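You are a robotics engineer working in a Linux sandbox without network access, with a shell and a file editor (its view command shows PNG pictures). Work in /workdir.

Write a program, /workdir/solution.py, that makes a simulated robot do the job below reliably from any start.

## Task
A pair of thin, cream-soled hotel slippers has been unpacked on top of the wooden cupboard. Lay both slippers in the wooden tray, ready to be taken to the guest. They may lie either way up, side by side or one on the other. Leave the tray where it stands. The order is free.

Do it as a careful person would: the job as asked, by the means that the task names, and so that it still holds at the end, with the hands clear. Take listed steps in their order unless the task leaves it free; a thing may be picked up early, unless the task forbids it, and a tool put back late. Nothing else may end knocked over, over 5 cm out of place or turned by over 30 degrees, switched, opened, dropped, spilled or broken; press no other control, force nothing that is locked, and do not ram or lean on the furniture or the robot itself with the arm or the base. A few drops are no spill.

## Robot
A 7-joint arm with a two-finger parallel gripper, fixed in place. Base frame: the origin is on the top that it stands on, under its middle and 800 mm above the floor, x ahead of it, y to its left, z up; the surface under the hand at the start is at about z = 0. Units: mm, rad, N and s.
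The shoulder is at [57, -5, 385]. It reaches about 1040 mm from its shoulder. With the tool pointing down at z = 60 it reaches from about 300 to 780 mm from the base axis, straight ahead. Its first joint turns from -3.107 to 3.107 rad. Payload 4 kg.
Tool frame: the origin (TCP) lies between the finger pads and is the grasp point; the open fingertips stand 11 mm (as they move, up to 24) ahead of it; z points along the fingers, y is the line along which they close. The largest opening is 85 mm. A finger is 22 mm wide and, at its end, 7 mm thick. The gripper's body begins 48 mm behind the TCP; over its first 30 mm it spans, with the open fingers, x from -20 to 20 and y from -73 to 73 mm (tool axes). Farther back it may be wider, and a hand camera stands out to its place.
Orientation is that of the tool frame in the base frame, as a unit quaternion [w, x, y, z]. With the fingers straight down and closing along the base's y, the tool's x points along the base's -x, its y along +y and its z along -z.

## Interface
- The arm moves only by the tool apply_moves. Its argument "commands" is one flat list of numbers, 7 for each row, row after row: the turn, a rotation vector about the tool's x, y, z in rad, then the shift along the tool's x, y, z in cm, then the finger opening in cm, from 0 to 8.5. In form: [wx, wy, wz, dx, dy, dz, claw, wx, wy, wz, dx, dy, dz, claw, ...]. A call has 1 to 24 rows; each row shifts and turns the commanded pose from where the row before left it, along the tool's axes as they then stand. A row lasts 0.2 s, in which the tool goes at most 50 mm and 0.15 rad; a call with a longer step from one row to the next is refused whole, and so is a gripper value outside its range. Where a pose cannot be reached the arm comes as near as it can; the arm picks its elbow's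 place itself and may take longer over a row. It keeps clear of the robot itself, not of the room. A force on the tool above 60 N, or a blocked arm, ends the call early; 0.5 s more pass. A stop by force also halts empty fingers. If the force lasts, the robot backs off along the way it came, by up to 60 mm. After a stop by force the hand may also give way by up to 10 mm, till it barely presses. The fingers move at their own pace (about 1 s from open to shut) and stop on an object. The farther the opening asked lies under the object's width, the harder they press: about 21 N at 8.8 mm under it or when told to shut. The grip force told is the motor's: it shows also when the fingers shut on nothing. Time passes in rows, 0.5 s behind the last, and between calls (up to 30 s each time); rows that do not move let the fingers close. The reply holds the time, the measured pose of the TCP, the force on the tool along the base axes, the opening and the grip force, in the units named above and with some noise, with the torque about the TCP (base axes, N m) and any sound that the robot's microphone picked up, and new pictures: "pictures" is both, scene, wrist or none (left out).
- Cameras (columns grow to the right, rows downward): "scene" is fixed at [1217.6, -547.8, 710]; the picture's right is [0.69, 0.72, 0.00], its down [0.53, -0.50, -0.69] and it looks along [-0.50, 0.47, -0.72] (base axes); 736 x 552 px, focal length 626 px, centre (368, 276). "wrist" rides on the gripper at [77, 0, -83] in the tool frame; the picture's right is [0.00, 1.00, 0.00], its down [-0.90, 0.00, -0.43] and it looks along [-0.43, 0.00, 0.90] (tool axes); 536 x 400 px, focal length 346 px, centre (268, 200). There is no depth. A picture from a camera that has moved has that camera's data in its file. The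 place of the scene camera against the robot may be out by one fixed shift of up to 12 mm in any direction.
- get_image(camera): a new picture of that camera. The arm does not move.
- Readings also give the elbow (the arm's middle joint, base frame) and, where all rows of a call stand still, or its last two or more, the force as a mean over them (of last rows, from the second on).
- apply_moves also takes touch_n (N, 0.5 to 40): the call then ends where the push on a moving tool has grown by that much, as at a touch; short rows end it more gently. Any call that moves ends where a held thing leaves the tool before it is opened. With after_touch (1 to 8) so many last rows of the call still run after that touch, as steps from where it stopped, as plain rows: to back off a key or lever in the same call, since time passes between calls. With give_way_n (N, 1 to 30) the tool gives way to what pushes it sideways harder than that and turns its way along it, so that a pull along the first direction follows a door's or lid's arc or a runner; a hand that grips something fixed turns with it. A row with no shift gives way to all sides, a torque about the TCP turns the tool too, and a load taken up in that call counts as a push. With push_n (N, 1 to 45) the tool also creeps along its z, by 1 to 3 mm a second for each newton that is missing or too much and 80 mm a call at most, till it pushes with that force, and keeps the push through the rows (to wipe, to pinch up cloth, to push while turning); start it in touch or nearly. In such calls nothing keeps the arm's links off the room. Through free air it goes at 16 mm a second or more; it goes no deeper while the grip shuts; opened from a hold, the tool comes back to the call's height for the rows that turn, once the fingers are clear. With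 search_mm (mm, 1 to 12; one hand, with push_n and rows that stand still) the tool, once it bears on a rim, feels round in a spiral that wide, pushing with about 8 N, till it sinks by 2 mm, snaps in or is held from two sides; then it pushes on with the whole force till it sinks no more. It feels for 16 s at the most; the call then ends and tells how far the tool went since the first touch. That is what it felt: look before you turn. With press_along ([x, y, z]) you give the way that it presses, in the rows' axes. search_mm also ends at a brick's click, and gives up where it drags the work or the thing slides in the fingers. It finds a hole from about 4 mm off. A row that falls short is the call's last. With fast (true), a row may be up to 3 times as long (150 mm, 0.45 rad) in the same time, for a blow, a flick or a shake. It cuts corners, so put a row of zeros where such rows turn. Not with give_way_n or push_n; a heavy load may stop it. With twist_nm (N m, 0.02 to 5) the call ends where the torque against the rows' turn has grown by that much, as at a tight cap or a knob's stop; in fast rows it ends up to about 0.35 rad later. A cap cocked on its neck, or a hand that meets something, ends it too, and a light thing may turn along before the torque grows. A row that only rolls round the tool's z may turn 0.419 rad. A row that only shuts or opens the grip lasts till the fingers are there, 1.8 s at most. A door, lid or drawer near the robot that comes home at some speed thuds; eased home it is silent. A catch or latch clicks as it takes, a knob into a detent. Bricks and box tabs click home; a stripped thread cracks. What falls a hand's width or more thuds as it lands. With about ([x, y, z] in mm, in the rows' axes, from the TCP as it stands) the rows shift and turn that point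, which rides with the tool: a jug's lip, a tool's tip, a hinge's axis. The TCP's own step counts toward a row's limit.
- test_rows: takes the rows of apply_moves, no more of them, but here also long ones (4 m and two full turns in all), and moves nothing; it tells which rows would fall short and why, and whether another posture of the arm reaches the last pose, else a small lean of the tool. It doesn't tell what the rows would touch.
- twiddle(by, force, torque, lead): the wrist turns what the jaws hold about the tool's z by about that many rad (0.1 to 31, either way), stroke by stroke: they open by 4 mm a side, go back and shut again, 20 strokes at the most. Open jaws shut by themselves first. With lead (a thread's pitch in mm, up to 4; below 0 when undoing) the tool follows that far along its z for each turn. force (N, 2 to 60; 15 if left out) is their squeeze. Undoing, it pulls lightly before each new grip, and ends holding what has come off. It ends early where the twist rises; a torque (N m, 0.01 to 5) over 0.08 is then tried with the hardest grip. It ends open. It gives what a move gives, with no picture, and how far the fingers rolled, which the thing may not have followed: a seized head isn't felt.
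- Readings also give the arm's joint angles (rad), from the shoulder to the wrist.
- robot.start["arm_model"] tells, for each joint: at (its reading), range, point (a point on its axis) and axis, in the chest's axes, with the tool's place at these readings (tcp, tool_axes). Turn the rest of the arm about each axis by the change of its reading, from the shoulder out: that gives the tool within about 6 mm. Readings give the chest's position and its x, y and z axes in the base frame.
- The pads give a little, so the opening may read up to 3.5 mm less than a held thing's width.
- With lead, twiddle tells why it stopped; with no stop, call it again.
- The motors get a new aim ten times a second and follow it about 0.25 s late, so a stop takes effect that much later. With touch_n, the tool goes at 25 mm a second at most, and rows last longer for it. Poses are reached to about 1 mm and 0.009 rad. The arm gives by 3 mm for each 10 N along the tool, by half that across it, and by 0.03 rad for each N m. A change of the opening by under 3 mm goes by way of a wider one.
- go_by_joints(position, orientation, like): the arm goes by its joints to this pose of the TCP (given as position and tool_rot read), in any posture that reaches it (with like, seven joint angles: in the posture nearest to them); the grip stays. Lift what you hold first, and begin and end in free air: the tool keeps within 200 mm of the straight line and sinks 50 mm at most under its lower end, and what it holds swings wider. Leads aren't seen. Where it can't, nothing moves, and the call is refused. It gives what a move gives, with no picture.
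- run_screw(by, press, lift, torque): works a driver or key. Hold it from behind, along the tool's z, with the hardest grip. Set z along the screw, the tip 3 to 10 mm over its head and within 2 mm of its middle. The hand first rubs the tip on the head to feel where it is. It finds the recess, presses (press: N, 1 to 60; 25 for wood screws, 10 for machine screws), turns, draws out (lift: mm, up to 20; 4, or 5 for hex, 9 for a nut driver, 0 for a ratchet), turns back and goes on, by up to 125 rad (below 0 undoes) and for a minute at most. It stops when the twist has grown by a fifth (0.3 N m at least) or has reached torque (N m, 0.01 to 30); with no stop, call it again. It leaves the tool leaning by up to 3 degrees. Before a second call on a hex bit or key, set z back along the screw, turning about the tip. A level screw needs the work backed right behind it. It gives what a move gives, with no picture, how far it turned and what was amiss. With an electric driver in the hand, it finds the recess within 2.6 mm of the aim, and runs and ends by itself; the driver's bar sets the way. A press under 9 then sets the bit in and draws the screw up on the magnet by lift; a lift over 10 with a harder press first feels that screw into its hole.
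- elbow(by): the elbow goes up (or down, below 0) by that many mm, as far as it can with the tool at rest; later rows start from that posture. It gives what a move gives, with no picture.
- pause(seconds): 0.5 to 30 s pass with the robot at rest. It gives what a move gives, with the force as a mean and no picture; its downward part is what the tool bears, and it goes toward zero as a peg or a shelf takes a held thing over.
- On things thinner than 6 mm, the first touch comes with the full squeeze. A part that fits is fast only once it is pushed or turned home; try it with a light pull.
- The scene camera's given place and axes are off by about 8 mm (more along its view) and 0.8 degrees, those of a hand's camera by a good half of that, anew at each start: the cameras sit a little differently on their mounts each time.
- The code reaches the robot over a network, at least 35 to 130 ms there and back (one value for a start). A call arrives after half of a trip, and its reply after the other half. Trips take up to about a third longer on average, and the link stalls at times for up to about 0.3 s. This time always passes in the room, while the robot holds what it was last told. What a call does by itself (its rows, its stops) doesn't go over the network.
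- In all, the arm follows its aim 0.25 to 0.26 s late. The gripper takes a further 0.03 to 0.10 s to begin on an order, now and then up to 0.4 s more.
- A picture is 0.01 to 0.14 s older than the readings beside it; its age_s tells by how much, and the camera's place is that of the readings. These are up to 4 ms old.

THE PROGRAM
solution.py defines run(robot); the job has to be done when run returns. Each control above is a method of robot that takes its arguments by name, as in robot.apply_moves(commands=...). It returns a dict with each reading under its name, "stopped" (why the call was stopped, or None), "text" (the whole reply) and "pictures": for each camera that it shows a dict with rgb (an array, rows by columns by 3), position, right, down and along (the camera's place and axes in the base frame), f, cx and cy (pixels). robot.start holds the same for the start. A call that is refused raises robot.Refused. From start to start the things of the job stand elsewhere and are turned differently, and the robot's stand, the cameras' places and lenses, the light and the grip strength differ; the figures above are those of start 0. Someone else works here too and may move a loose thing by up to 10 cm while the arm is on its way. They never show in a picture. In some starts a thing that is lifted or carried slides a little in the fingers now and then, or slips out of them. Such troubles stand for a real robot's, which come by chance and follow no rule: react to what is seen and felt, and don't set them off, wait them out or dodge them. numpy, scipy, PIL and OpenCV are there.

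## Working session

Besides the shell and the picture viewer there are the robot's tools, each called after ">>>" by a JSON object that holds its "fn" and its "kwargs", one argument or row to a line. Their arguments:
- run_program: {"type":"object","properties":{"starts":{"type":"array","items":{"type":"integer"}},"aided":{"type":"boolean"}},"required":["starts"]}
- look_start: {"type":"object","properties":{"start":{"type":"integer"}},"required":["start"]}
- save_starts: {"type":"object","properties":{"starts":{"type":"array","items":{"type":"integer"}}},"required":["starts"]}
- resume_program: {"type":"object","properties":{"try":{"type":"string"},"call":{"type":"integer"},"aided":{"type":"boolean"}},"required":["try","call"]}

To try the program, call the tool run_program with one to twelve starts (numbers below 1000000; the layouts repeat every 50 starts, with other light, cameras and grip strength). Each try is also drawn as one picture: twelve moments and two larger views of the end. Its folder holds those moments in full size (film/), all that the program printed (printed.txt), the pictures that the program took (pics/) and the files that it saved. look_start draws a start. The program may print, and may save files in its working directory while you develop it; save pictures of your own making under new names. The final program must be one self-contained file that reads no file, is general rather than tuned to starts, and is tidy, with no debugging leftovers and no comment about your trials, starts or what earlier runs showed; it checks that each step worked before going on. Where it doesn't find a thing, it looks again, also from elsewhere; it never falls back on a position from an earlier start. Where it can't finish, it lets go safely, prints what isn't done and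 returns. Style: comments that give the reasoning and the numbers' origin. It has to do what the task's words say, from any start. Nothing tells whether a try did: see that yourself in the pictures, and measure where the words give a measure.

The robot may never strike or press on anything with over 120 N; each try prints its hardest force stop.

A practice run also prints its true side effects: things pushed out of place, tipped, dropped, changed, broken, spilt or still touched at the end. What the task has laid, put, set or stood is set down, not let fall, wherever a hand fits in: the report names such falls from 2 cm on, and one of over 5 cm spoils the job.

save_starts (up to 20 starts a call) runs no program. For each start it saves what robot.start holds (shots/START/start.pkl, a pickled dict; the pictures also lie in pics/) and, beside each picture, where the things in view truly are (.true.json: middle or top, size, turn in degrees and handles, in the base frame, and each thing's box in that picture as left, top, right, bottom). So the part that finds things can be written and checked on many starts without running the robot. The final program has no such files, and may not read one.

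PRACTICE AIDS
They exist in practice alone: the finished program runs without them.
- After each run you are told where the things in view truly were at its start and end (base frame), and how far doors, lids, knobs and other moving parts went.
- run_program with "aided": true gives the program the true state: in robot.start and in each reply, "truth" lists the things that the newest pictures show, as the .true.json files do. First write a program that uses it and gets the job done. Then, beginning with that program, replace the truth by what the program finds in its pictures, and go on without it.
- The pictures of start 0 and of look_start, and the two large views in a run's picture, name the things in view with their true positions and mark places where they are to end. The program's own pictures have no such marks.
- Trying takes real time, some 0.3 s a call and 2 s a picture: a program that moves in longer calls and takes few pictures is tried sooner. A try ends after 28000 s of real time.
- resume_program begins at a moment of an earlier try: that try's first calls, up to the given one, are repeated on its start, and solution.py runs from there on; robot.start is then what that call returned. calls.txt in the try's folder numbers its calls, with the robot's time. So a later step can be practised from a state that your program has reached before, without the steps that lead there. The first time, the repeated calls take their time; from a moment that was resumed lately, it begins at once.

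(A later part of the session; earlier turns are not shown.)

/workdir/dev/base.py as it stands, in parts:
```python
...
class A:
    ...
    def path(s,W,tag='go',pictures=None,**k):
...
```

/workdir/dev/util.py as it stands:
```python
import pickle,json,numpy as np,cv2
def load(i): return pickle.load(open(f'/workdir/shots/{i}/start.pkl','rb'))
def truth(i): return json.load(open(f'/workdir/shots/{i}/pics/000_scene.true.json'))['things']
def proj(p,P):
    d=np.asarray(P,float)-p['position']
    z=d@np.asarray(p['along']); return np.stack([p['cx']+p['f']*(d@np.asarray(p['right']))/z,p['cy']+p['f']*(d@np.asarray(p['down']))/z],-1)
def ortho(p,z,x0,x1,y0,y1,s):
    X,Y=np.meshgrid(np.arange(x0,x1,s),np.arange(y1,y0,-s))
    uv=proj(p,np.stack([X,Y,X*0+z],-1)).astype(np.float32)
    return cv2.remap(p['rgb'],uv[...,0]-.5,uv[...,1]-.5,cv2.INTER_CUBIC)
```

View /workdir/runs/012_start12/film.png

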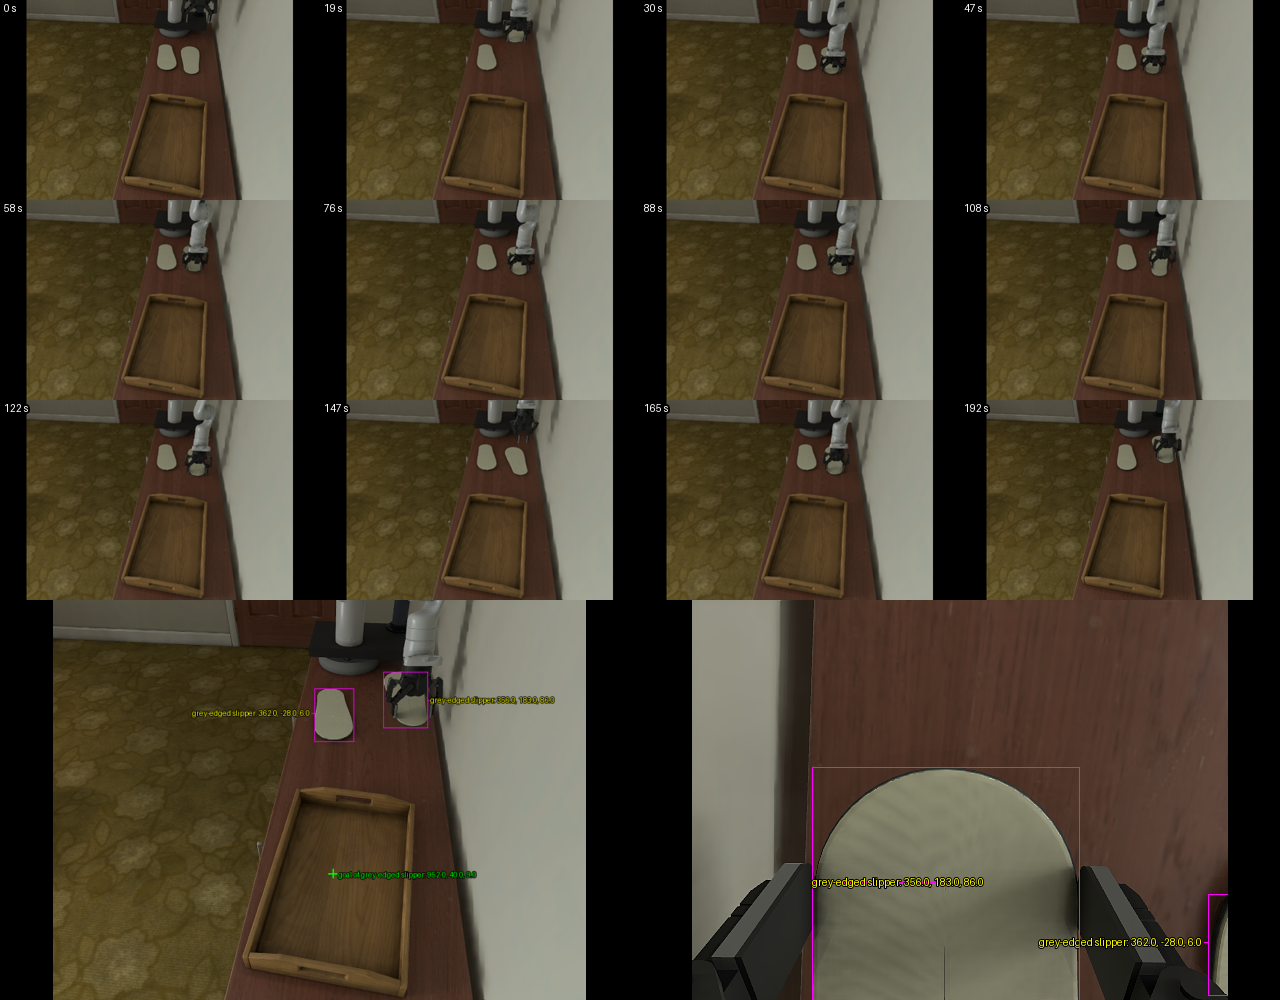

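```bash
cd /workdir; ls runs/011_start12/pics/*wrist.png | wc -l; python3 - <<'E'
import sys; sys.path.insert(0,'dev')
from util import *
import glob
fs=sorted(glob.glob('runs/011_start12/pics/*wrist.png'))
A=[cv2.resize(cv2.imread(f),(400,300)) for f in fs[12:17]]
def crop(i,x0,y0,w=267,h=200): return cv2.resize(cv2.convertScaleAbs(load(i)['pictures']['scene']['rgb'][y0:y0+h,x0:x0+w,::-1],alpha=1.8),(666,500),interpolation=cv2.INTER_CUBIC)
B=[crop(9,190,0),crop(21,0,40),crop(36,420,0,316,237)]
C=[crop(14,0,200,400,300),crop(11,280,0),crop(13,80,40,320,240)]
cv2.imwrite('m0.png',np.vstack([np.hstack(A)[:,:1998],np.hstack(B),np.hstack(C)]))
E
```

```text
29
```

View /workdir/m0.png

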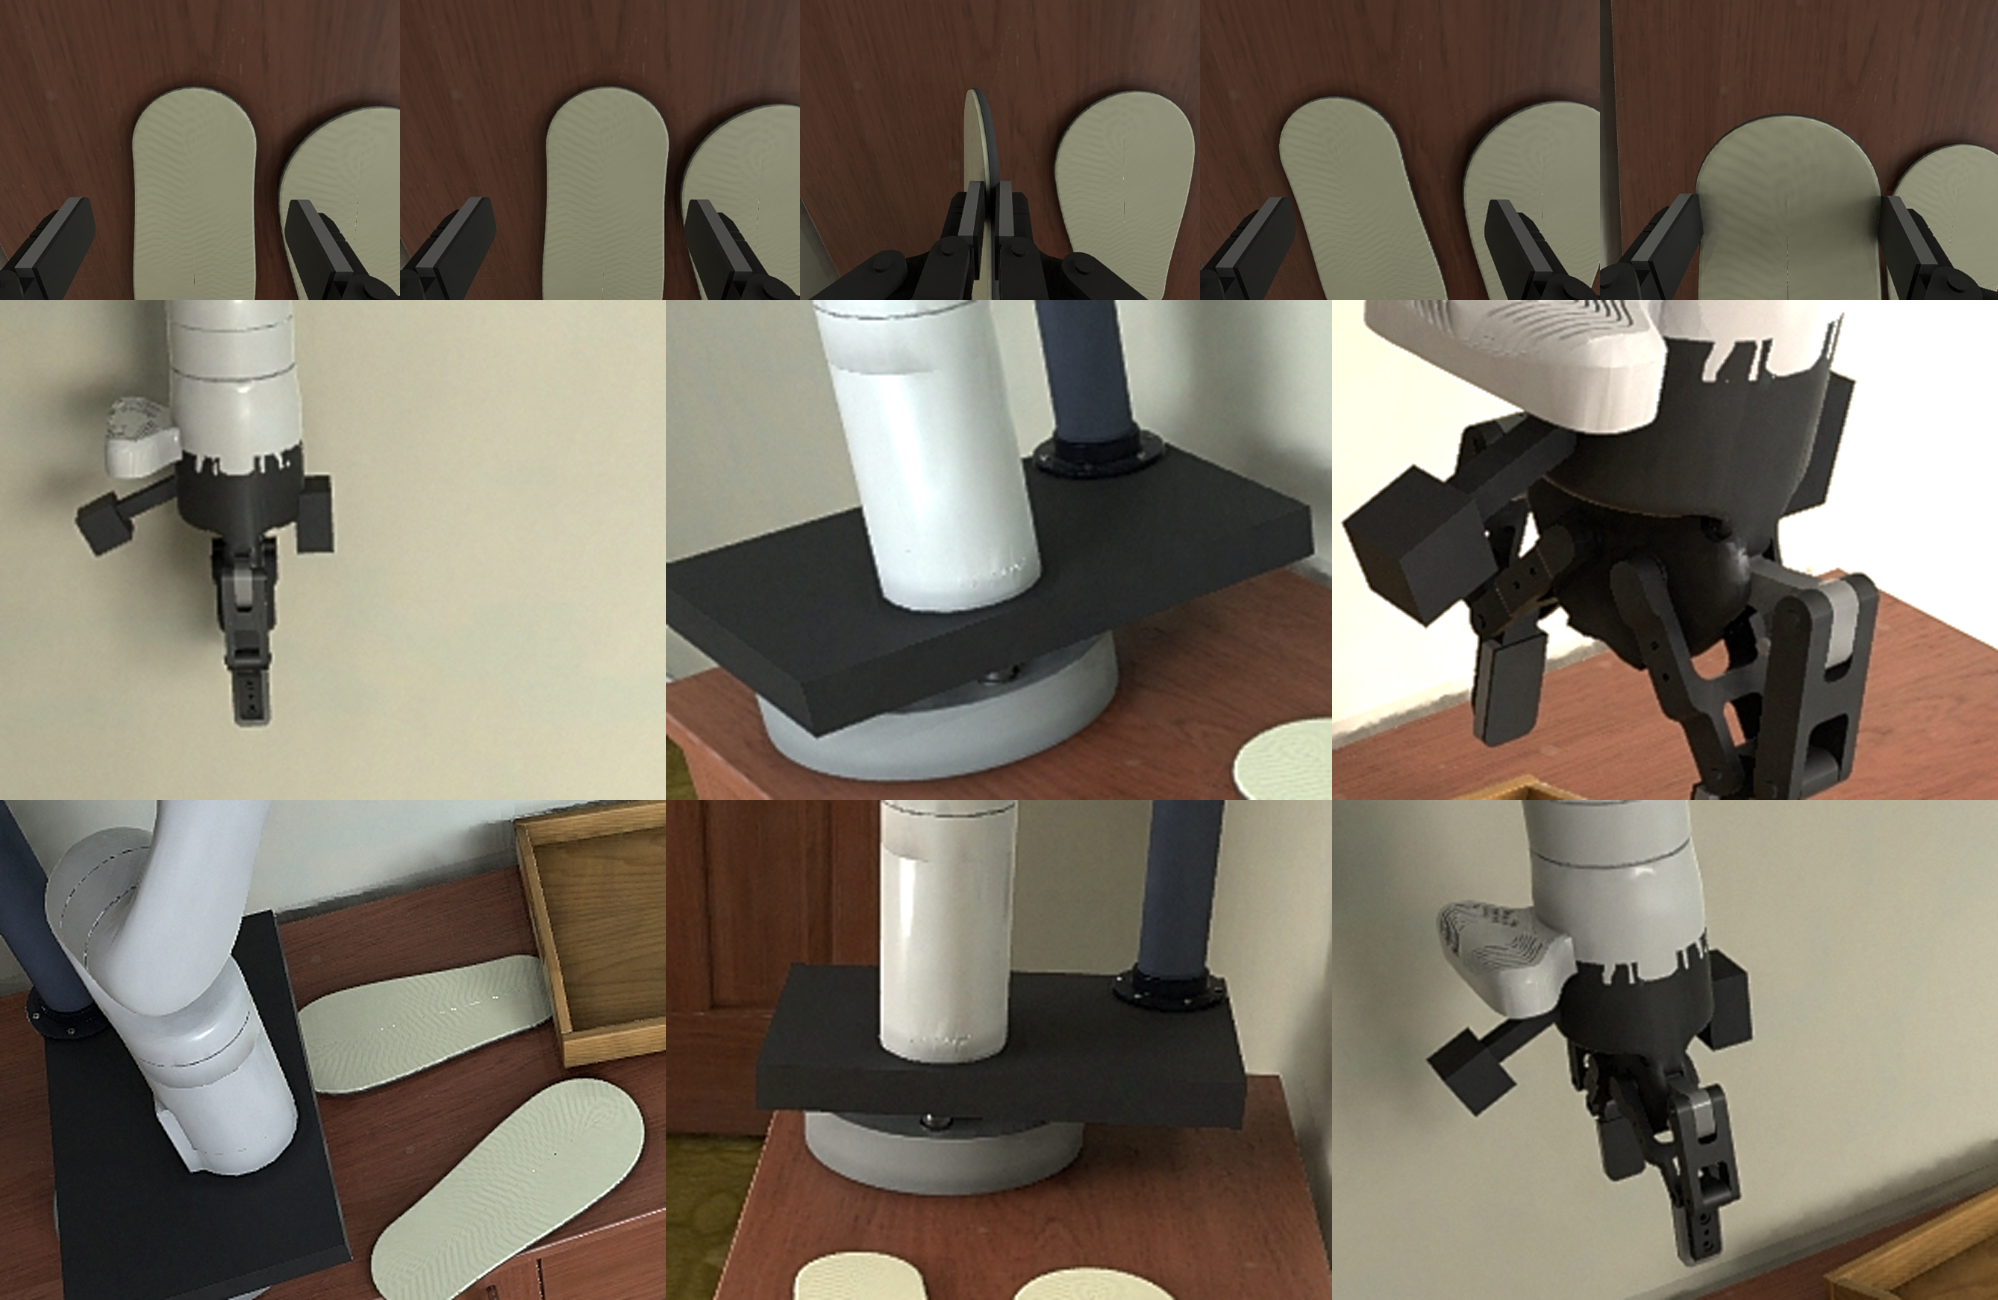

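```bash
cd /workdir; ls; ls dev runs; cat dev/base.py; cat dev/util.py; cat dev/e6.py
```

```text
dev
m0.png
m1.png
pics
runs
shots
solution.py
start0
dev:
base.py
e1.py
e2.py
e3.py
e4.py
e5.py
e6.py
lay.py
mont.py
util.py

runs:
004_start23
005_start23
006_start23
006_start6
006_start8
007_start21
007_start6
008_start21
008_start6
009_start21
009_start6
010_start21
010_start6
011_start12
012_start12
012_start13
import numpy as np, cv2, json
from scipy.spatial.transform import Rotation as Rot
np.set_printoptions(precision=1,suppress=True,linewidth=200)
def q2R(q): return Rot.from_quat([q[1],q[2],q[3],q[0]]).as_matrix()
def R2q(R):
    x,y,z,w=Rot.from_matrix(R).as_quat(); return [float(w),float(x),float(y),float(z)]
def rv(v): return Rot.from_rotvec(v).as_matrix()
def wrap(a): return (a+np.pi)%(2*np.pi)-np.pi
def ori(psi,lean=(0,0)):
    return rv([lean[1],-lean[0],0])@rv([0,0,psi])@np.diag([1.,-1,-1])
def az(p): return np.arctan2(p[1],p[0]-60)
def unit(a): return np.array([np.cos(a),np.sin(a),0])
def ang(u): return np.arctan2(u[1],u[0])
class A:
    def __init__(s,robot):
        s.r=robot; s.quiet=False; s.q=False; s.take(robot.start); s.claw=8.5 if robot.start['grip_force']<3 else 0
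        q=robot.start['joint angles']; a=az(s.p); s.psi=a+q[6]+wrap(s.psi0-a-q[6]); s.cmd=(s.p,s.psi,s.lean)
    def take(s,o):
        s.o=o; s.p=np.array(o['position'],float); s.R=q2R(o['tool_rot'])
        z=s.R[:,2]; h=np.hypot(z[0],z[1]); s.lean=z[:2]/max(h,1e-9)*np.arctan2(h,-z[2])
        x=(rv([s.lean[1],-s.lean[0],0]).T@s.R)[:,0]; s.psi0=ang(x)
        if hasattr(s,'psi'): s.psi+=wrap(s.psi0-s.psi)
        return o
    def log(s,tag):
        if s.quiet and not s.o['stopped']: return
        o=s.o; print(tag,'t',o['t'],'p',s.p,'psi%.2f'%s.psi,'F',o['contact_force'],'gap',o['finger_gap'],'gf',o['grip_force'],*(['q',np.round(o['joint angles'],1).tolist()] if s.q else []),(o['stopped'] or '')[:45])
    def path(s,W,tag='go',pictures=None,**k):
        p,psi,lean=s.cmd; rows=[];ps=[]; Rc=ori(psi,lean)
        for w in W:
            P=np.array(w['p'],float); Ps=w.get('psi',psi); L=np.array(w.get('lean',lean),float)[:2]; s.claw=w.get('claw',s.claw)
            n=max(w.get('n',1),int(np.ceil(max(np.linalg.norm(P-p)/w.get('step',40),np.hypot(Ps-psi,np.linalg.norm(L-lean))/w.get('turn',.12)))))
            for i in range(1,n+1):
                R=ori(psi+(Ps-psi)*i/n,lean+(L-lean)*i/n)
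                rows.append([*Rot.from_matrix(Rc.T@R).as_rotvec(),*(Rc.T@(P-p)/n/10),s.claw]); Rc=R; ps.append(psi+(Ps-psi)*i/n)
            p,psi,lean=P,Ps,L
        while rows:
            kk=dict(k)
            if pictures and len(rows)<=24: kk['pictures']=pictures
            s.psi=ps[:24][-1]
            s.take(s.r.apply_moves(commands=[float(x) for r in rows[:24] for x in r],**kk)); rows=rows[24:]; ps=ps[24:]
            if s.o['stopped']: break
        s.cmd=(s.p,s.psi,s.lean) if s.o['stopped'] or 'push_n' in k else (p,psi,lean)
        s.log(tag); return s.o
    def go(s,p,psi=None,lean=None,claw=None,step=40,turn=.12,**k):
        w=dict(p=p,step=step,turn=turn)
        if psi is not None: w['psi']=psi
        if lean is not None: w['lean']=lean
        if claw is not None: w['claw']=claw
        return s.path([w],**k)
    def grip(s,claw,n=1,tag='grip',**k):
        s.claw=claw; s.take(s.r.apply_moves(commands=[0,0,0,0,0,0,claw]*n,**k)); s.log(tag); return s.o
def slippers(o): return [t for t in o['truth'] if 'slipper' in t['name']]
def tray(o): return [t for t in o['truth'] if 'tea' in t['name']][0]
def frame(t):
    c=np.array(t['corners']); 
    d=[np.linalg.norm(c[i]-c[(i+1)%4]) for i in range(4)]
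    i=int(np.argmin(d)); heel=(c[i]+c[(i+1)%4])/2; toe=(c[(i+2)%4]+c[(i+3)%4])/2
    u=toe-heel; u[2]=0; u/=np.linalg.norm(u); return heel,toe,u
def st(o):
    s=''
    for t in o['truth']:
        if 'slipper' in t['name']:
            h,to,u=frame(t); s+=' S heel%s toe%s'%(h.round(),to.round())
        if 'tea' in t['name']: s+=' T%s %s'%(t['top'],t['yaw'])
    print('   ',s)
import pickle,json,numpy as np,cv2
def load(i): return pickle.load(open(f'/workdir/shots/{i}/start.pkl','rb'))
def truth(i): return json.load(open(f'/workdir/shots/{i}/pics/000_scene.true.json'))['things']
def proj(p,P):
    d=np.asarray(P,float)-p['position']
    z=d@np.asarray(p['along']); return np.stack([p['cx']+p['f']*(d@np.asarray(p['right']))/z,p['cy']+p['f']*(d@np.asarray(p['down']))/z],-1)
def ortho(p,z,x0,x1,y0,y1,s):
    X,Y=np.meshgrid(np.arange(x0,x1,s),np.arange(y1,y0,-s))
    uv=proj(p,np.stack([X,Y,X*0+z],-1)).astype(np.float32)
    return cv2.remap(p['rgb'],uv[...,0]-.5,uv[...,1]-.5,cv2.INTER_CUBIC)
def near(o,c): return min(slippers(o),key=lambda t:np.linalg.norm(np.array(t['centre'][:2])-c[:2]))
def trial(a,c,off,th,press,lat=0,squeeze=0,wedge=0):
    robot=a.r
    t=near(a.o,c); heel,toe,u=frame(t); v=np.array([-u[1],u[0],0])
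    thr=np.radians(th); lean=u[:2]*thr   # th>0: tool points to the toe
    psi=wrap(ang(-u))
    tip=heel+u*(off-11*np.cos(thr))+v*lat; tip[2]=11*abs(np.sin(thr))
    g=tip-ori(psi,lean)[:,2]*11
    g0=g-u*wedge
    a.go(g0+[0,0,25],psi,lean,claw=8.5)
    a.path([dict(p=g0+[0,0,12],n=3)]); e=a.p-(g0+[0,0,12]); a.cmd=(a.p,a.psi,a.lean)
    if wedge: a.path([dict(p=g0+[0,0,1],psi=psi,lean=lean,n=4),dict(p=g+[0,0,1],n=5),dict(p=g-[0,0,press],n=2)])
    else: a.path([dict(p=g0+[0,0,10],psi=psi,lean=lean,n=2),dict(p=g-[0,0,press],n=5)])
    d1=a.p[2]-g[2]; f1=a.o['contact_force'][2]; le=(a.p-g)@v
    a.grip(squeeze); d2=a.p[2]-g[2]; gap=a.o['finger_gap']; f2=a.o['contact_force'][2]
    a.go(g+[0,0,20],step=6); stage=0; res=''
    if not a.o['stopped']:
        stage=1; a.path([dict(p=g+[0,0,170],step=20)],pictures='wrist')
    if not a.o['stopped']:
        stage=2; h,to,_=frame(near(a.o,c)); res='droop %d heel below tcp %.0f gap %.1f'%(h[2]-to[2],a.p[2]-h[2],a.o['finger_gap'])
        W=[]
        for k in range(3): W+=[dict(p=g+[0,0,120],step=150),dict(p=g+[0,0,120]),dict(p=g+[0,0,200],step=150),dict(p=g+[0,0,200])]
        a.path(W,fast=True,pictures='wrist')
    ok=not a.o['stopped']
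    if ok:
        h,to,_=frame(near(a.o,c)); res+=' | shaken: droop %d below %.0f gap %.1f'%(h[2]-to[2],a.p[2]-h[2],a.o['finger_gap'])
    else: res+=' LOST at %d'%stage
    print('off',off,'th',th,'pr',press,'lat',lat,'sq',squeeze,'w',wedge,'| le %.1f z %.1f F %.0f, shut %.1f gap %.1f |'%(le,d1,f1,d2,gap),res)
    if ok:
        a.go(g+[0,0,7],step=15); 
        if a.o['stopped']: print('  lost on lowering',a.p[2])
    a.grip(8.5); a.go(g+[0,0,80],pictures='wrist')
    return np.array(near(a.o,c)['centre'])
def run(robot):
    a=A(robot); a.quiet=True; a.log=lambda t:None
    o=a.go([400,60,200],0,(0,0),pictures='wrist')
    c=np.array([358,119,0])
    TR={12:[(off,th,pr) for th in (0,-15) for off in (22,28,33) for pr in (1,5)],
        13:[(off,-28,pr) for off in (22,28,33) for pr in (1,5)]+[(34,0,1,0,0,22),(34,-15,1,0,0,22),(34,-15,1,3,0,22),(30,0,4,0,7.6),(30,-15,4,0,7.6),(30,-15,4,0,7.3)]}
    for k in TR[12 if robot.start['position'][1]>100 else 13]: c=trial(a,c,*k)
```

```bash
cd /workdir; cat dev/e5.py; cat dev/lay.py; cat dev/mont.py; cat shots/0/pics/*scene*.true.json; ls shots/0/pics; cat shots/0/pics/*wrist.json; python3 -c "
import pickle
s=pickle.load(open('shots/0/start.pkl','rb'))
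for k,v in s.items():
    if k!='pictures': print(k,v)
"
```

```text
def near(o,c): return min(slippers(o),key=lambda t:np.linalg.norm(np.array(t['centre'][:2])-c[:2]))
def trial(a,c,off,th,press,lat=0,squeeze=0):
    robot=a.r
    t=near(a.o,c); heel,toe,u=frame(t); v=np.array([-u[1],u[0],0])
    thr=np.radians(th); lean=u[:2]*thr   # th>0: tool points to the toe
    psi=wrap(ang(-u))
    # off = place of the finger's toe-side tip corner from the heel corners
    tip=heel+u*(off-11*np.cos(thr))+v*lat; tip[2]=11*abs(np.sin(thr))
    g=tip-ori(psi,lean)[:,2]*11
    a.go(g+[0,0,25],psi,lean,claw=8.5)
    a.path([dict(p=g+[0,0,12],n=2),dict(p=g-[0,0,press],n=5)]); d1=a.p[2]-g[2]; f1=a.o['contact_force'][2]
    a.grip(squeeze); d2=a.p[2]-g[2]; gap=a.o['finger_gap']; f2=a.o['contact_force'][2]
    a.go(g+[0,0,20],step=6); 
    if not a.o['stopped']: a.path([dict(p=g+[0,0,110],step=20),dict(p=g+[60,0,110],step=30),dict(p=g+[0,0,110],step=30)],pictures='wrist')
    ok=not a.o['stopped']
    if ok:
        h,to,_=frame(near(a.o,c)); res='droop %d heel below tcp %.0f'%(h[2]-to[2],a.p[2]-h[2])
    else: res='LOST'
    print('off',off,'th',th,'press',press,'lat',lat,'sq',squeeze,'| above table %.1f F %.0f, shut %.1f F %.0f gap %.1f -> %.1f'%(d1,f1,d2,f2,gap,a.o['finger_gap']),res)
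    if ok:
        a.go(g+[0,0,7],step=15); 
        if a.o['stopped']: print('  lost on lowering')
    a.grip(8.5); a.go(g+[0,0,80],pictures='wrist')
    return np.array(near(a.o,c)['centre'])
def run(robot):
    a=A(robot); a.quiet=True; a.log=lambda t:None
    o=a.go([400,60,200],0,(0,0),pictures='wrist')
    c=np.array([358,119,0])
    for k in TR: c=trial(a,c,*k)
TR=[(36,0,3),(36,0,6),(36,0,10),(42,0,10),(30,0,6),(36,0,6,3),(36,0,6,-3),(36,0,6,5),(36,-12,6),(42,-12,6),(36,-24,6),(42,-24,6),(36,12,6),(42,12,6),(42,22,6),(50,22,6)]
import sys; sys.path.insert(0,'dev')
from util import *
W=np.array([0,47,75,92,103,110,114,115,115,114,111,106,100,96,91,88,86,84,76,62,40,0])/2
Sx=np.array([0,5,15,25,35,45,55,65,85,95,115,135,155,175,195,215,235,245,255,265,273,278])
def frame(t):
    c=np.array(t['corners']); d=[np.linalg.norm(c[i]-c[(i+1)%4]) for i in range(4)]
    i=int(np.argmin(d)); heel=(c[i]+c[(i+1)%4])/2; toe=(c[(i+2)%4]+c[(i+3)%4])/2
    u=toe-heel; u[2]=0; u/=np.linalg.norm(u); return heel,toe,u
tiles=[]
for i in [6,7,8,10,14,15,16,21,27,29,30,31,32,36,40,44,46,47,34,41]:
    p=load(i)['pictures']['scene']; s=2.2
    o=ortho(p,5,-80,-80+490*s,-320,-320+300*s,s)[:300,:490].copy()
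    f=lambda P:np.int32(np.c_[(P[:,0]+80)/s,(-320+300*s-P[:,1])/s])
    for t in truth(i):
        if 'slipper' in t['name']:
            h,to,u=frame(t); v=np.array([-u[1],u[0],0]); tip=to+u*16
            P=np.r_[tip-Sx[:,None]*u+W[:,None]*v,(tip-Sx[:,None]*u-W[:,None]*v)[::-1]]
            cv2.polylines(o,[f(P)],True,(0,255,255),1)
        if t['name']=='tea tray':
            a=np.radians(t['yaw']); u=np.array([np.cos(a),np.sin(a)]); v=np.array([-u[1],u[0]])
            P=np.array([t['top'][:2]+210*x*u+140*y*v for x,y in((1,1),(1,-1),(-1,-1),(-1,1))]); cv2.polylines(o,[f(P)],True,(255,255,0),1)
    cv2.circle(o,tuple(f(np.array([[60,0]]))[0]),int(235/s),(255,0,0),1); cv2.circle(o,tuple(f(np.array([[0,0]]))[0]),int(110/s),(255,0,255),1)
    cv2.putText(o,str(i),(5,290),0,0.8,(255,255,0),2); tiles.append(o)
cv2.imwrite('m0.png',np.vstack([np.hstack(tiles[r*4:r*4+4]) for r in range(5)])[:,:,::-1])
import sys,cv2,numpy as np,glob
def mont(files,out,cols=3,w=640):
    L=[]
    for f in files:
        i=cv2.imread(f); i=cv2.resize(i,(w,w*3//4),interpolation=cv2.INTER_AREA if i.shape[1]>w else cv2.INTER_CUBIC); cv2.putText(i,'/'.join(f.split('/')[-3::2]),(4,16),0,.5,(0,255,255),1); L.append(i)
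    while len(L)%cols: L.append(L[0]*0)
    cv2.imwrite(out,np.vstack([np.hstack(L[r:r+cols]) for r in range(0,len(L),cols)]))
if __name__=='__main__':
    mont(sys.argv[3:],'/workdir/m0.png',int(sys.argv[1]),int(sys.argv[2]))
{"time_s": 0.0, "things": [{"name": "grey-edged slipper", "centre": [312.0, -78.0, 6.0], "corners": [[428.0, -102.0, 6.0], [417.0, -23.0, 6.0], [174.0, -65.0, 5.0], [183.0, -130.0, 5.0]], "top_z": 11.0, "box": [149, 109, 267, 177]}, {"name": "tea tray", "top": [879.0, 2.0, 9.0], "size": [388.0, 248.0], "yaw": 136.0}, {"name": "grey-edged slipper", "centre": [308.0, 69.0, 6.0], "corners": [[444.0, 44.0, 5.0], [441.0, 110.0, 5.0], [195.0, 103.0, 6.0], [199.0, 24.0, 6.0]], "top_z": 11.0, "box": [220, 81, 331, 149]}, {"name": "wooden tray", "centre": [879.0, 2.0, 31.0], "size": [420.0, 280.0, 62.0], "yaw": 136.0, "tilt": 0, "foot_top_z": [0.0, 62.0], "handles": [[1025.0, -141.0, 56.0], [733.0, 145.0, 56.0]], "box": [377, 168, 609, 415]}, {"name": "top amenity cupboard drawer", "centre": [500.0, -46.0, -170.0], "handles": [[500.0, -216.0, -140.0]], "moves": "slides", "axis": [0.0, -1.0, 0.0], "now": 0.0, "shut_open": [0.0, 308.0], "box": [158, 178, 320, 384]}]}000_scene.json
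000_scene.png
000_scene.true.json
000_wrist.json
000_wrist.png
000_wrist.true.json
{"position": [495.5, 33.0, 338.2], "right": [0.0015, 1.0, 0.002], "down": [0.9022, -0.0022, 0.4313], "along": [0.4313, 0.0011, -0.9022], "f": 345.8, "cx": 268.0, "cy": 200.0, "age_s": 0.039}stopped None
text t: 0.0
position: [572.2, 32.7, 253.7]
tool_rot: [0.001, 0.0, 1.0, 0.0]
contact_force: [-0.7, 0.0, -0.4]
wrist_torque: [-0.02, 0.03, -0.01]
finger_gap: 84.9
grip_force: 0.0
joint angles: [-0.492, 0.892, -1.084, 1.473, 0.806, 1.264, 2.459]
elbow: [340.4, -159.7, 653.3]
chest position: [0.1, -0.1, 384.7]
chest axes: [[1.0, 0.0, 0.0], [0.0, 1.0, 0.0], [0.0, 0.0, 1.0]]
t 0.0
position [572.2, 32.7, 253.7]
tool_rot [0.001, 0.0, 1.0, 0.0]
contact_force [-0.7, 0.0, -0.4]
wrist_torque [-0.02, 0.03, -0.01]
finger_gap 84.9
grip_force 0.0
joint angles [-0.492, 0.892, -1.084, 1.473, 0.806, 1.264, 2.459]
elbow [340.4, -159.7, 653.3]
chest position [0.1, -0.1, 384.7]
chest axes [[1.0, 0.0, 0.0], [0.0, 1.0, 0.0], [0.0, 0.0, 1.0]]
arm_model {'at': [-0.49271, 0.89151, -1.08455, 1.47341, 0.80617, 1.26432, 2.45847], 'range': [[-3.05433, 3.05433], [-2.19911, 2.19911], [-3.05433, 3.05433], [0.03491, 2.53073], [-3.05433, 3.05433], [-2.04204, 2.04204], [-3.05433, 3.05433]], 'point': [[60.0, 0.0, -128.3], [57.5, -4.7, 0.0], [198.7, -87.8, 132.2], [341.2, -160.9, 268.8], [493.7, -31.3, 210.5], [572.1, 32.6, 178.6], [572.1, 32.7, 11.2]], 'axis': [[0.0, 0.0, 1.0], [0.473, 0.8811, 0.0], [-0.6855, 0.368, -0.6283], [-0.2684, 0.6744, 0.6879], [-0.7403, -0.6013, 0.3007], [-0.6306, 0.7761, -0.0006], [-0.0012, -0.0002, 1.0]], 'slides': [False, False, False, False, False, False, False], 'tcp': [572.3, 32.8, -130.9], 'tool_axes': [[-1.0, 0.0008, -0.0012], [0.0008, 1.0, 0.0002], [0.0012, 0.0002, -1.0]]}
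```

```bash
cd /workdir; python3 dev/lay.py; cp m0.png m1.png; python3 dev/mont.py 4 480 $(for i in 0 6 8 10 16 21 24 34 36 40 41 47; do echo shots/$i/pics/000_scene.png; done)
```

```text
(no output)
```

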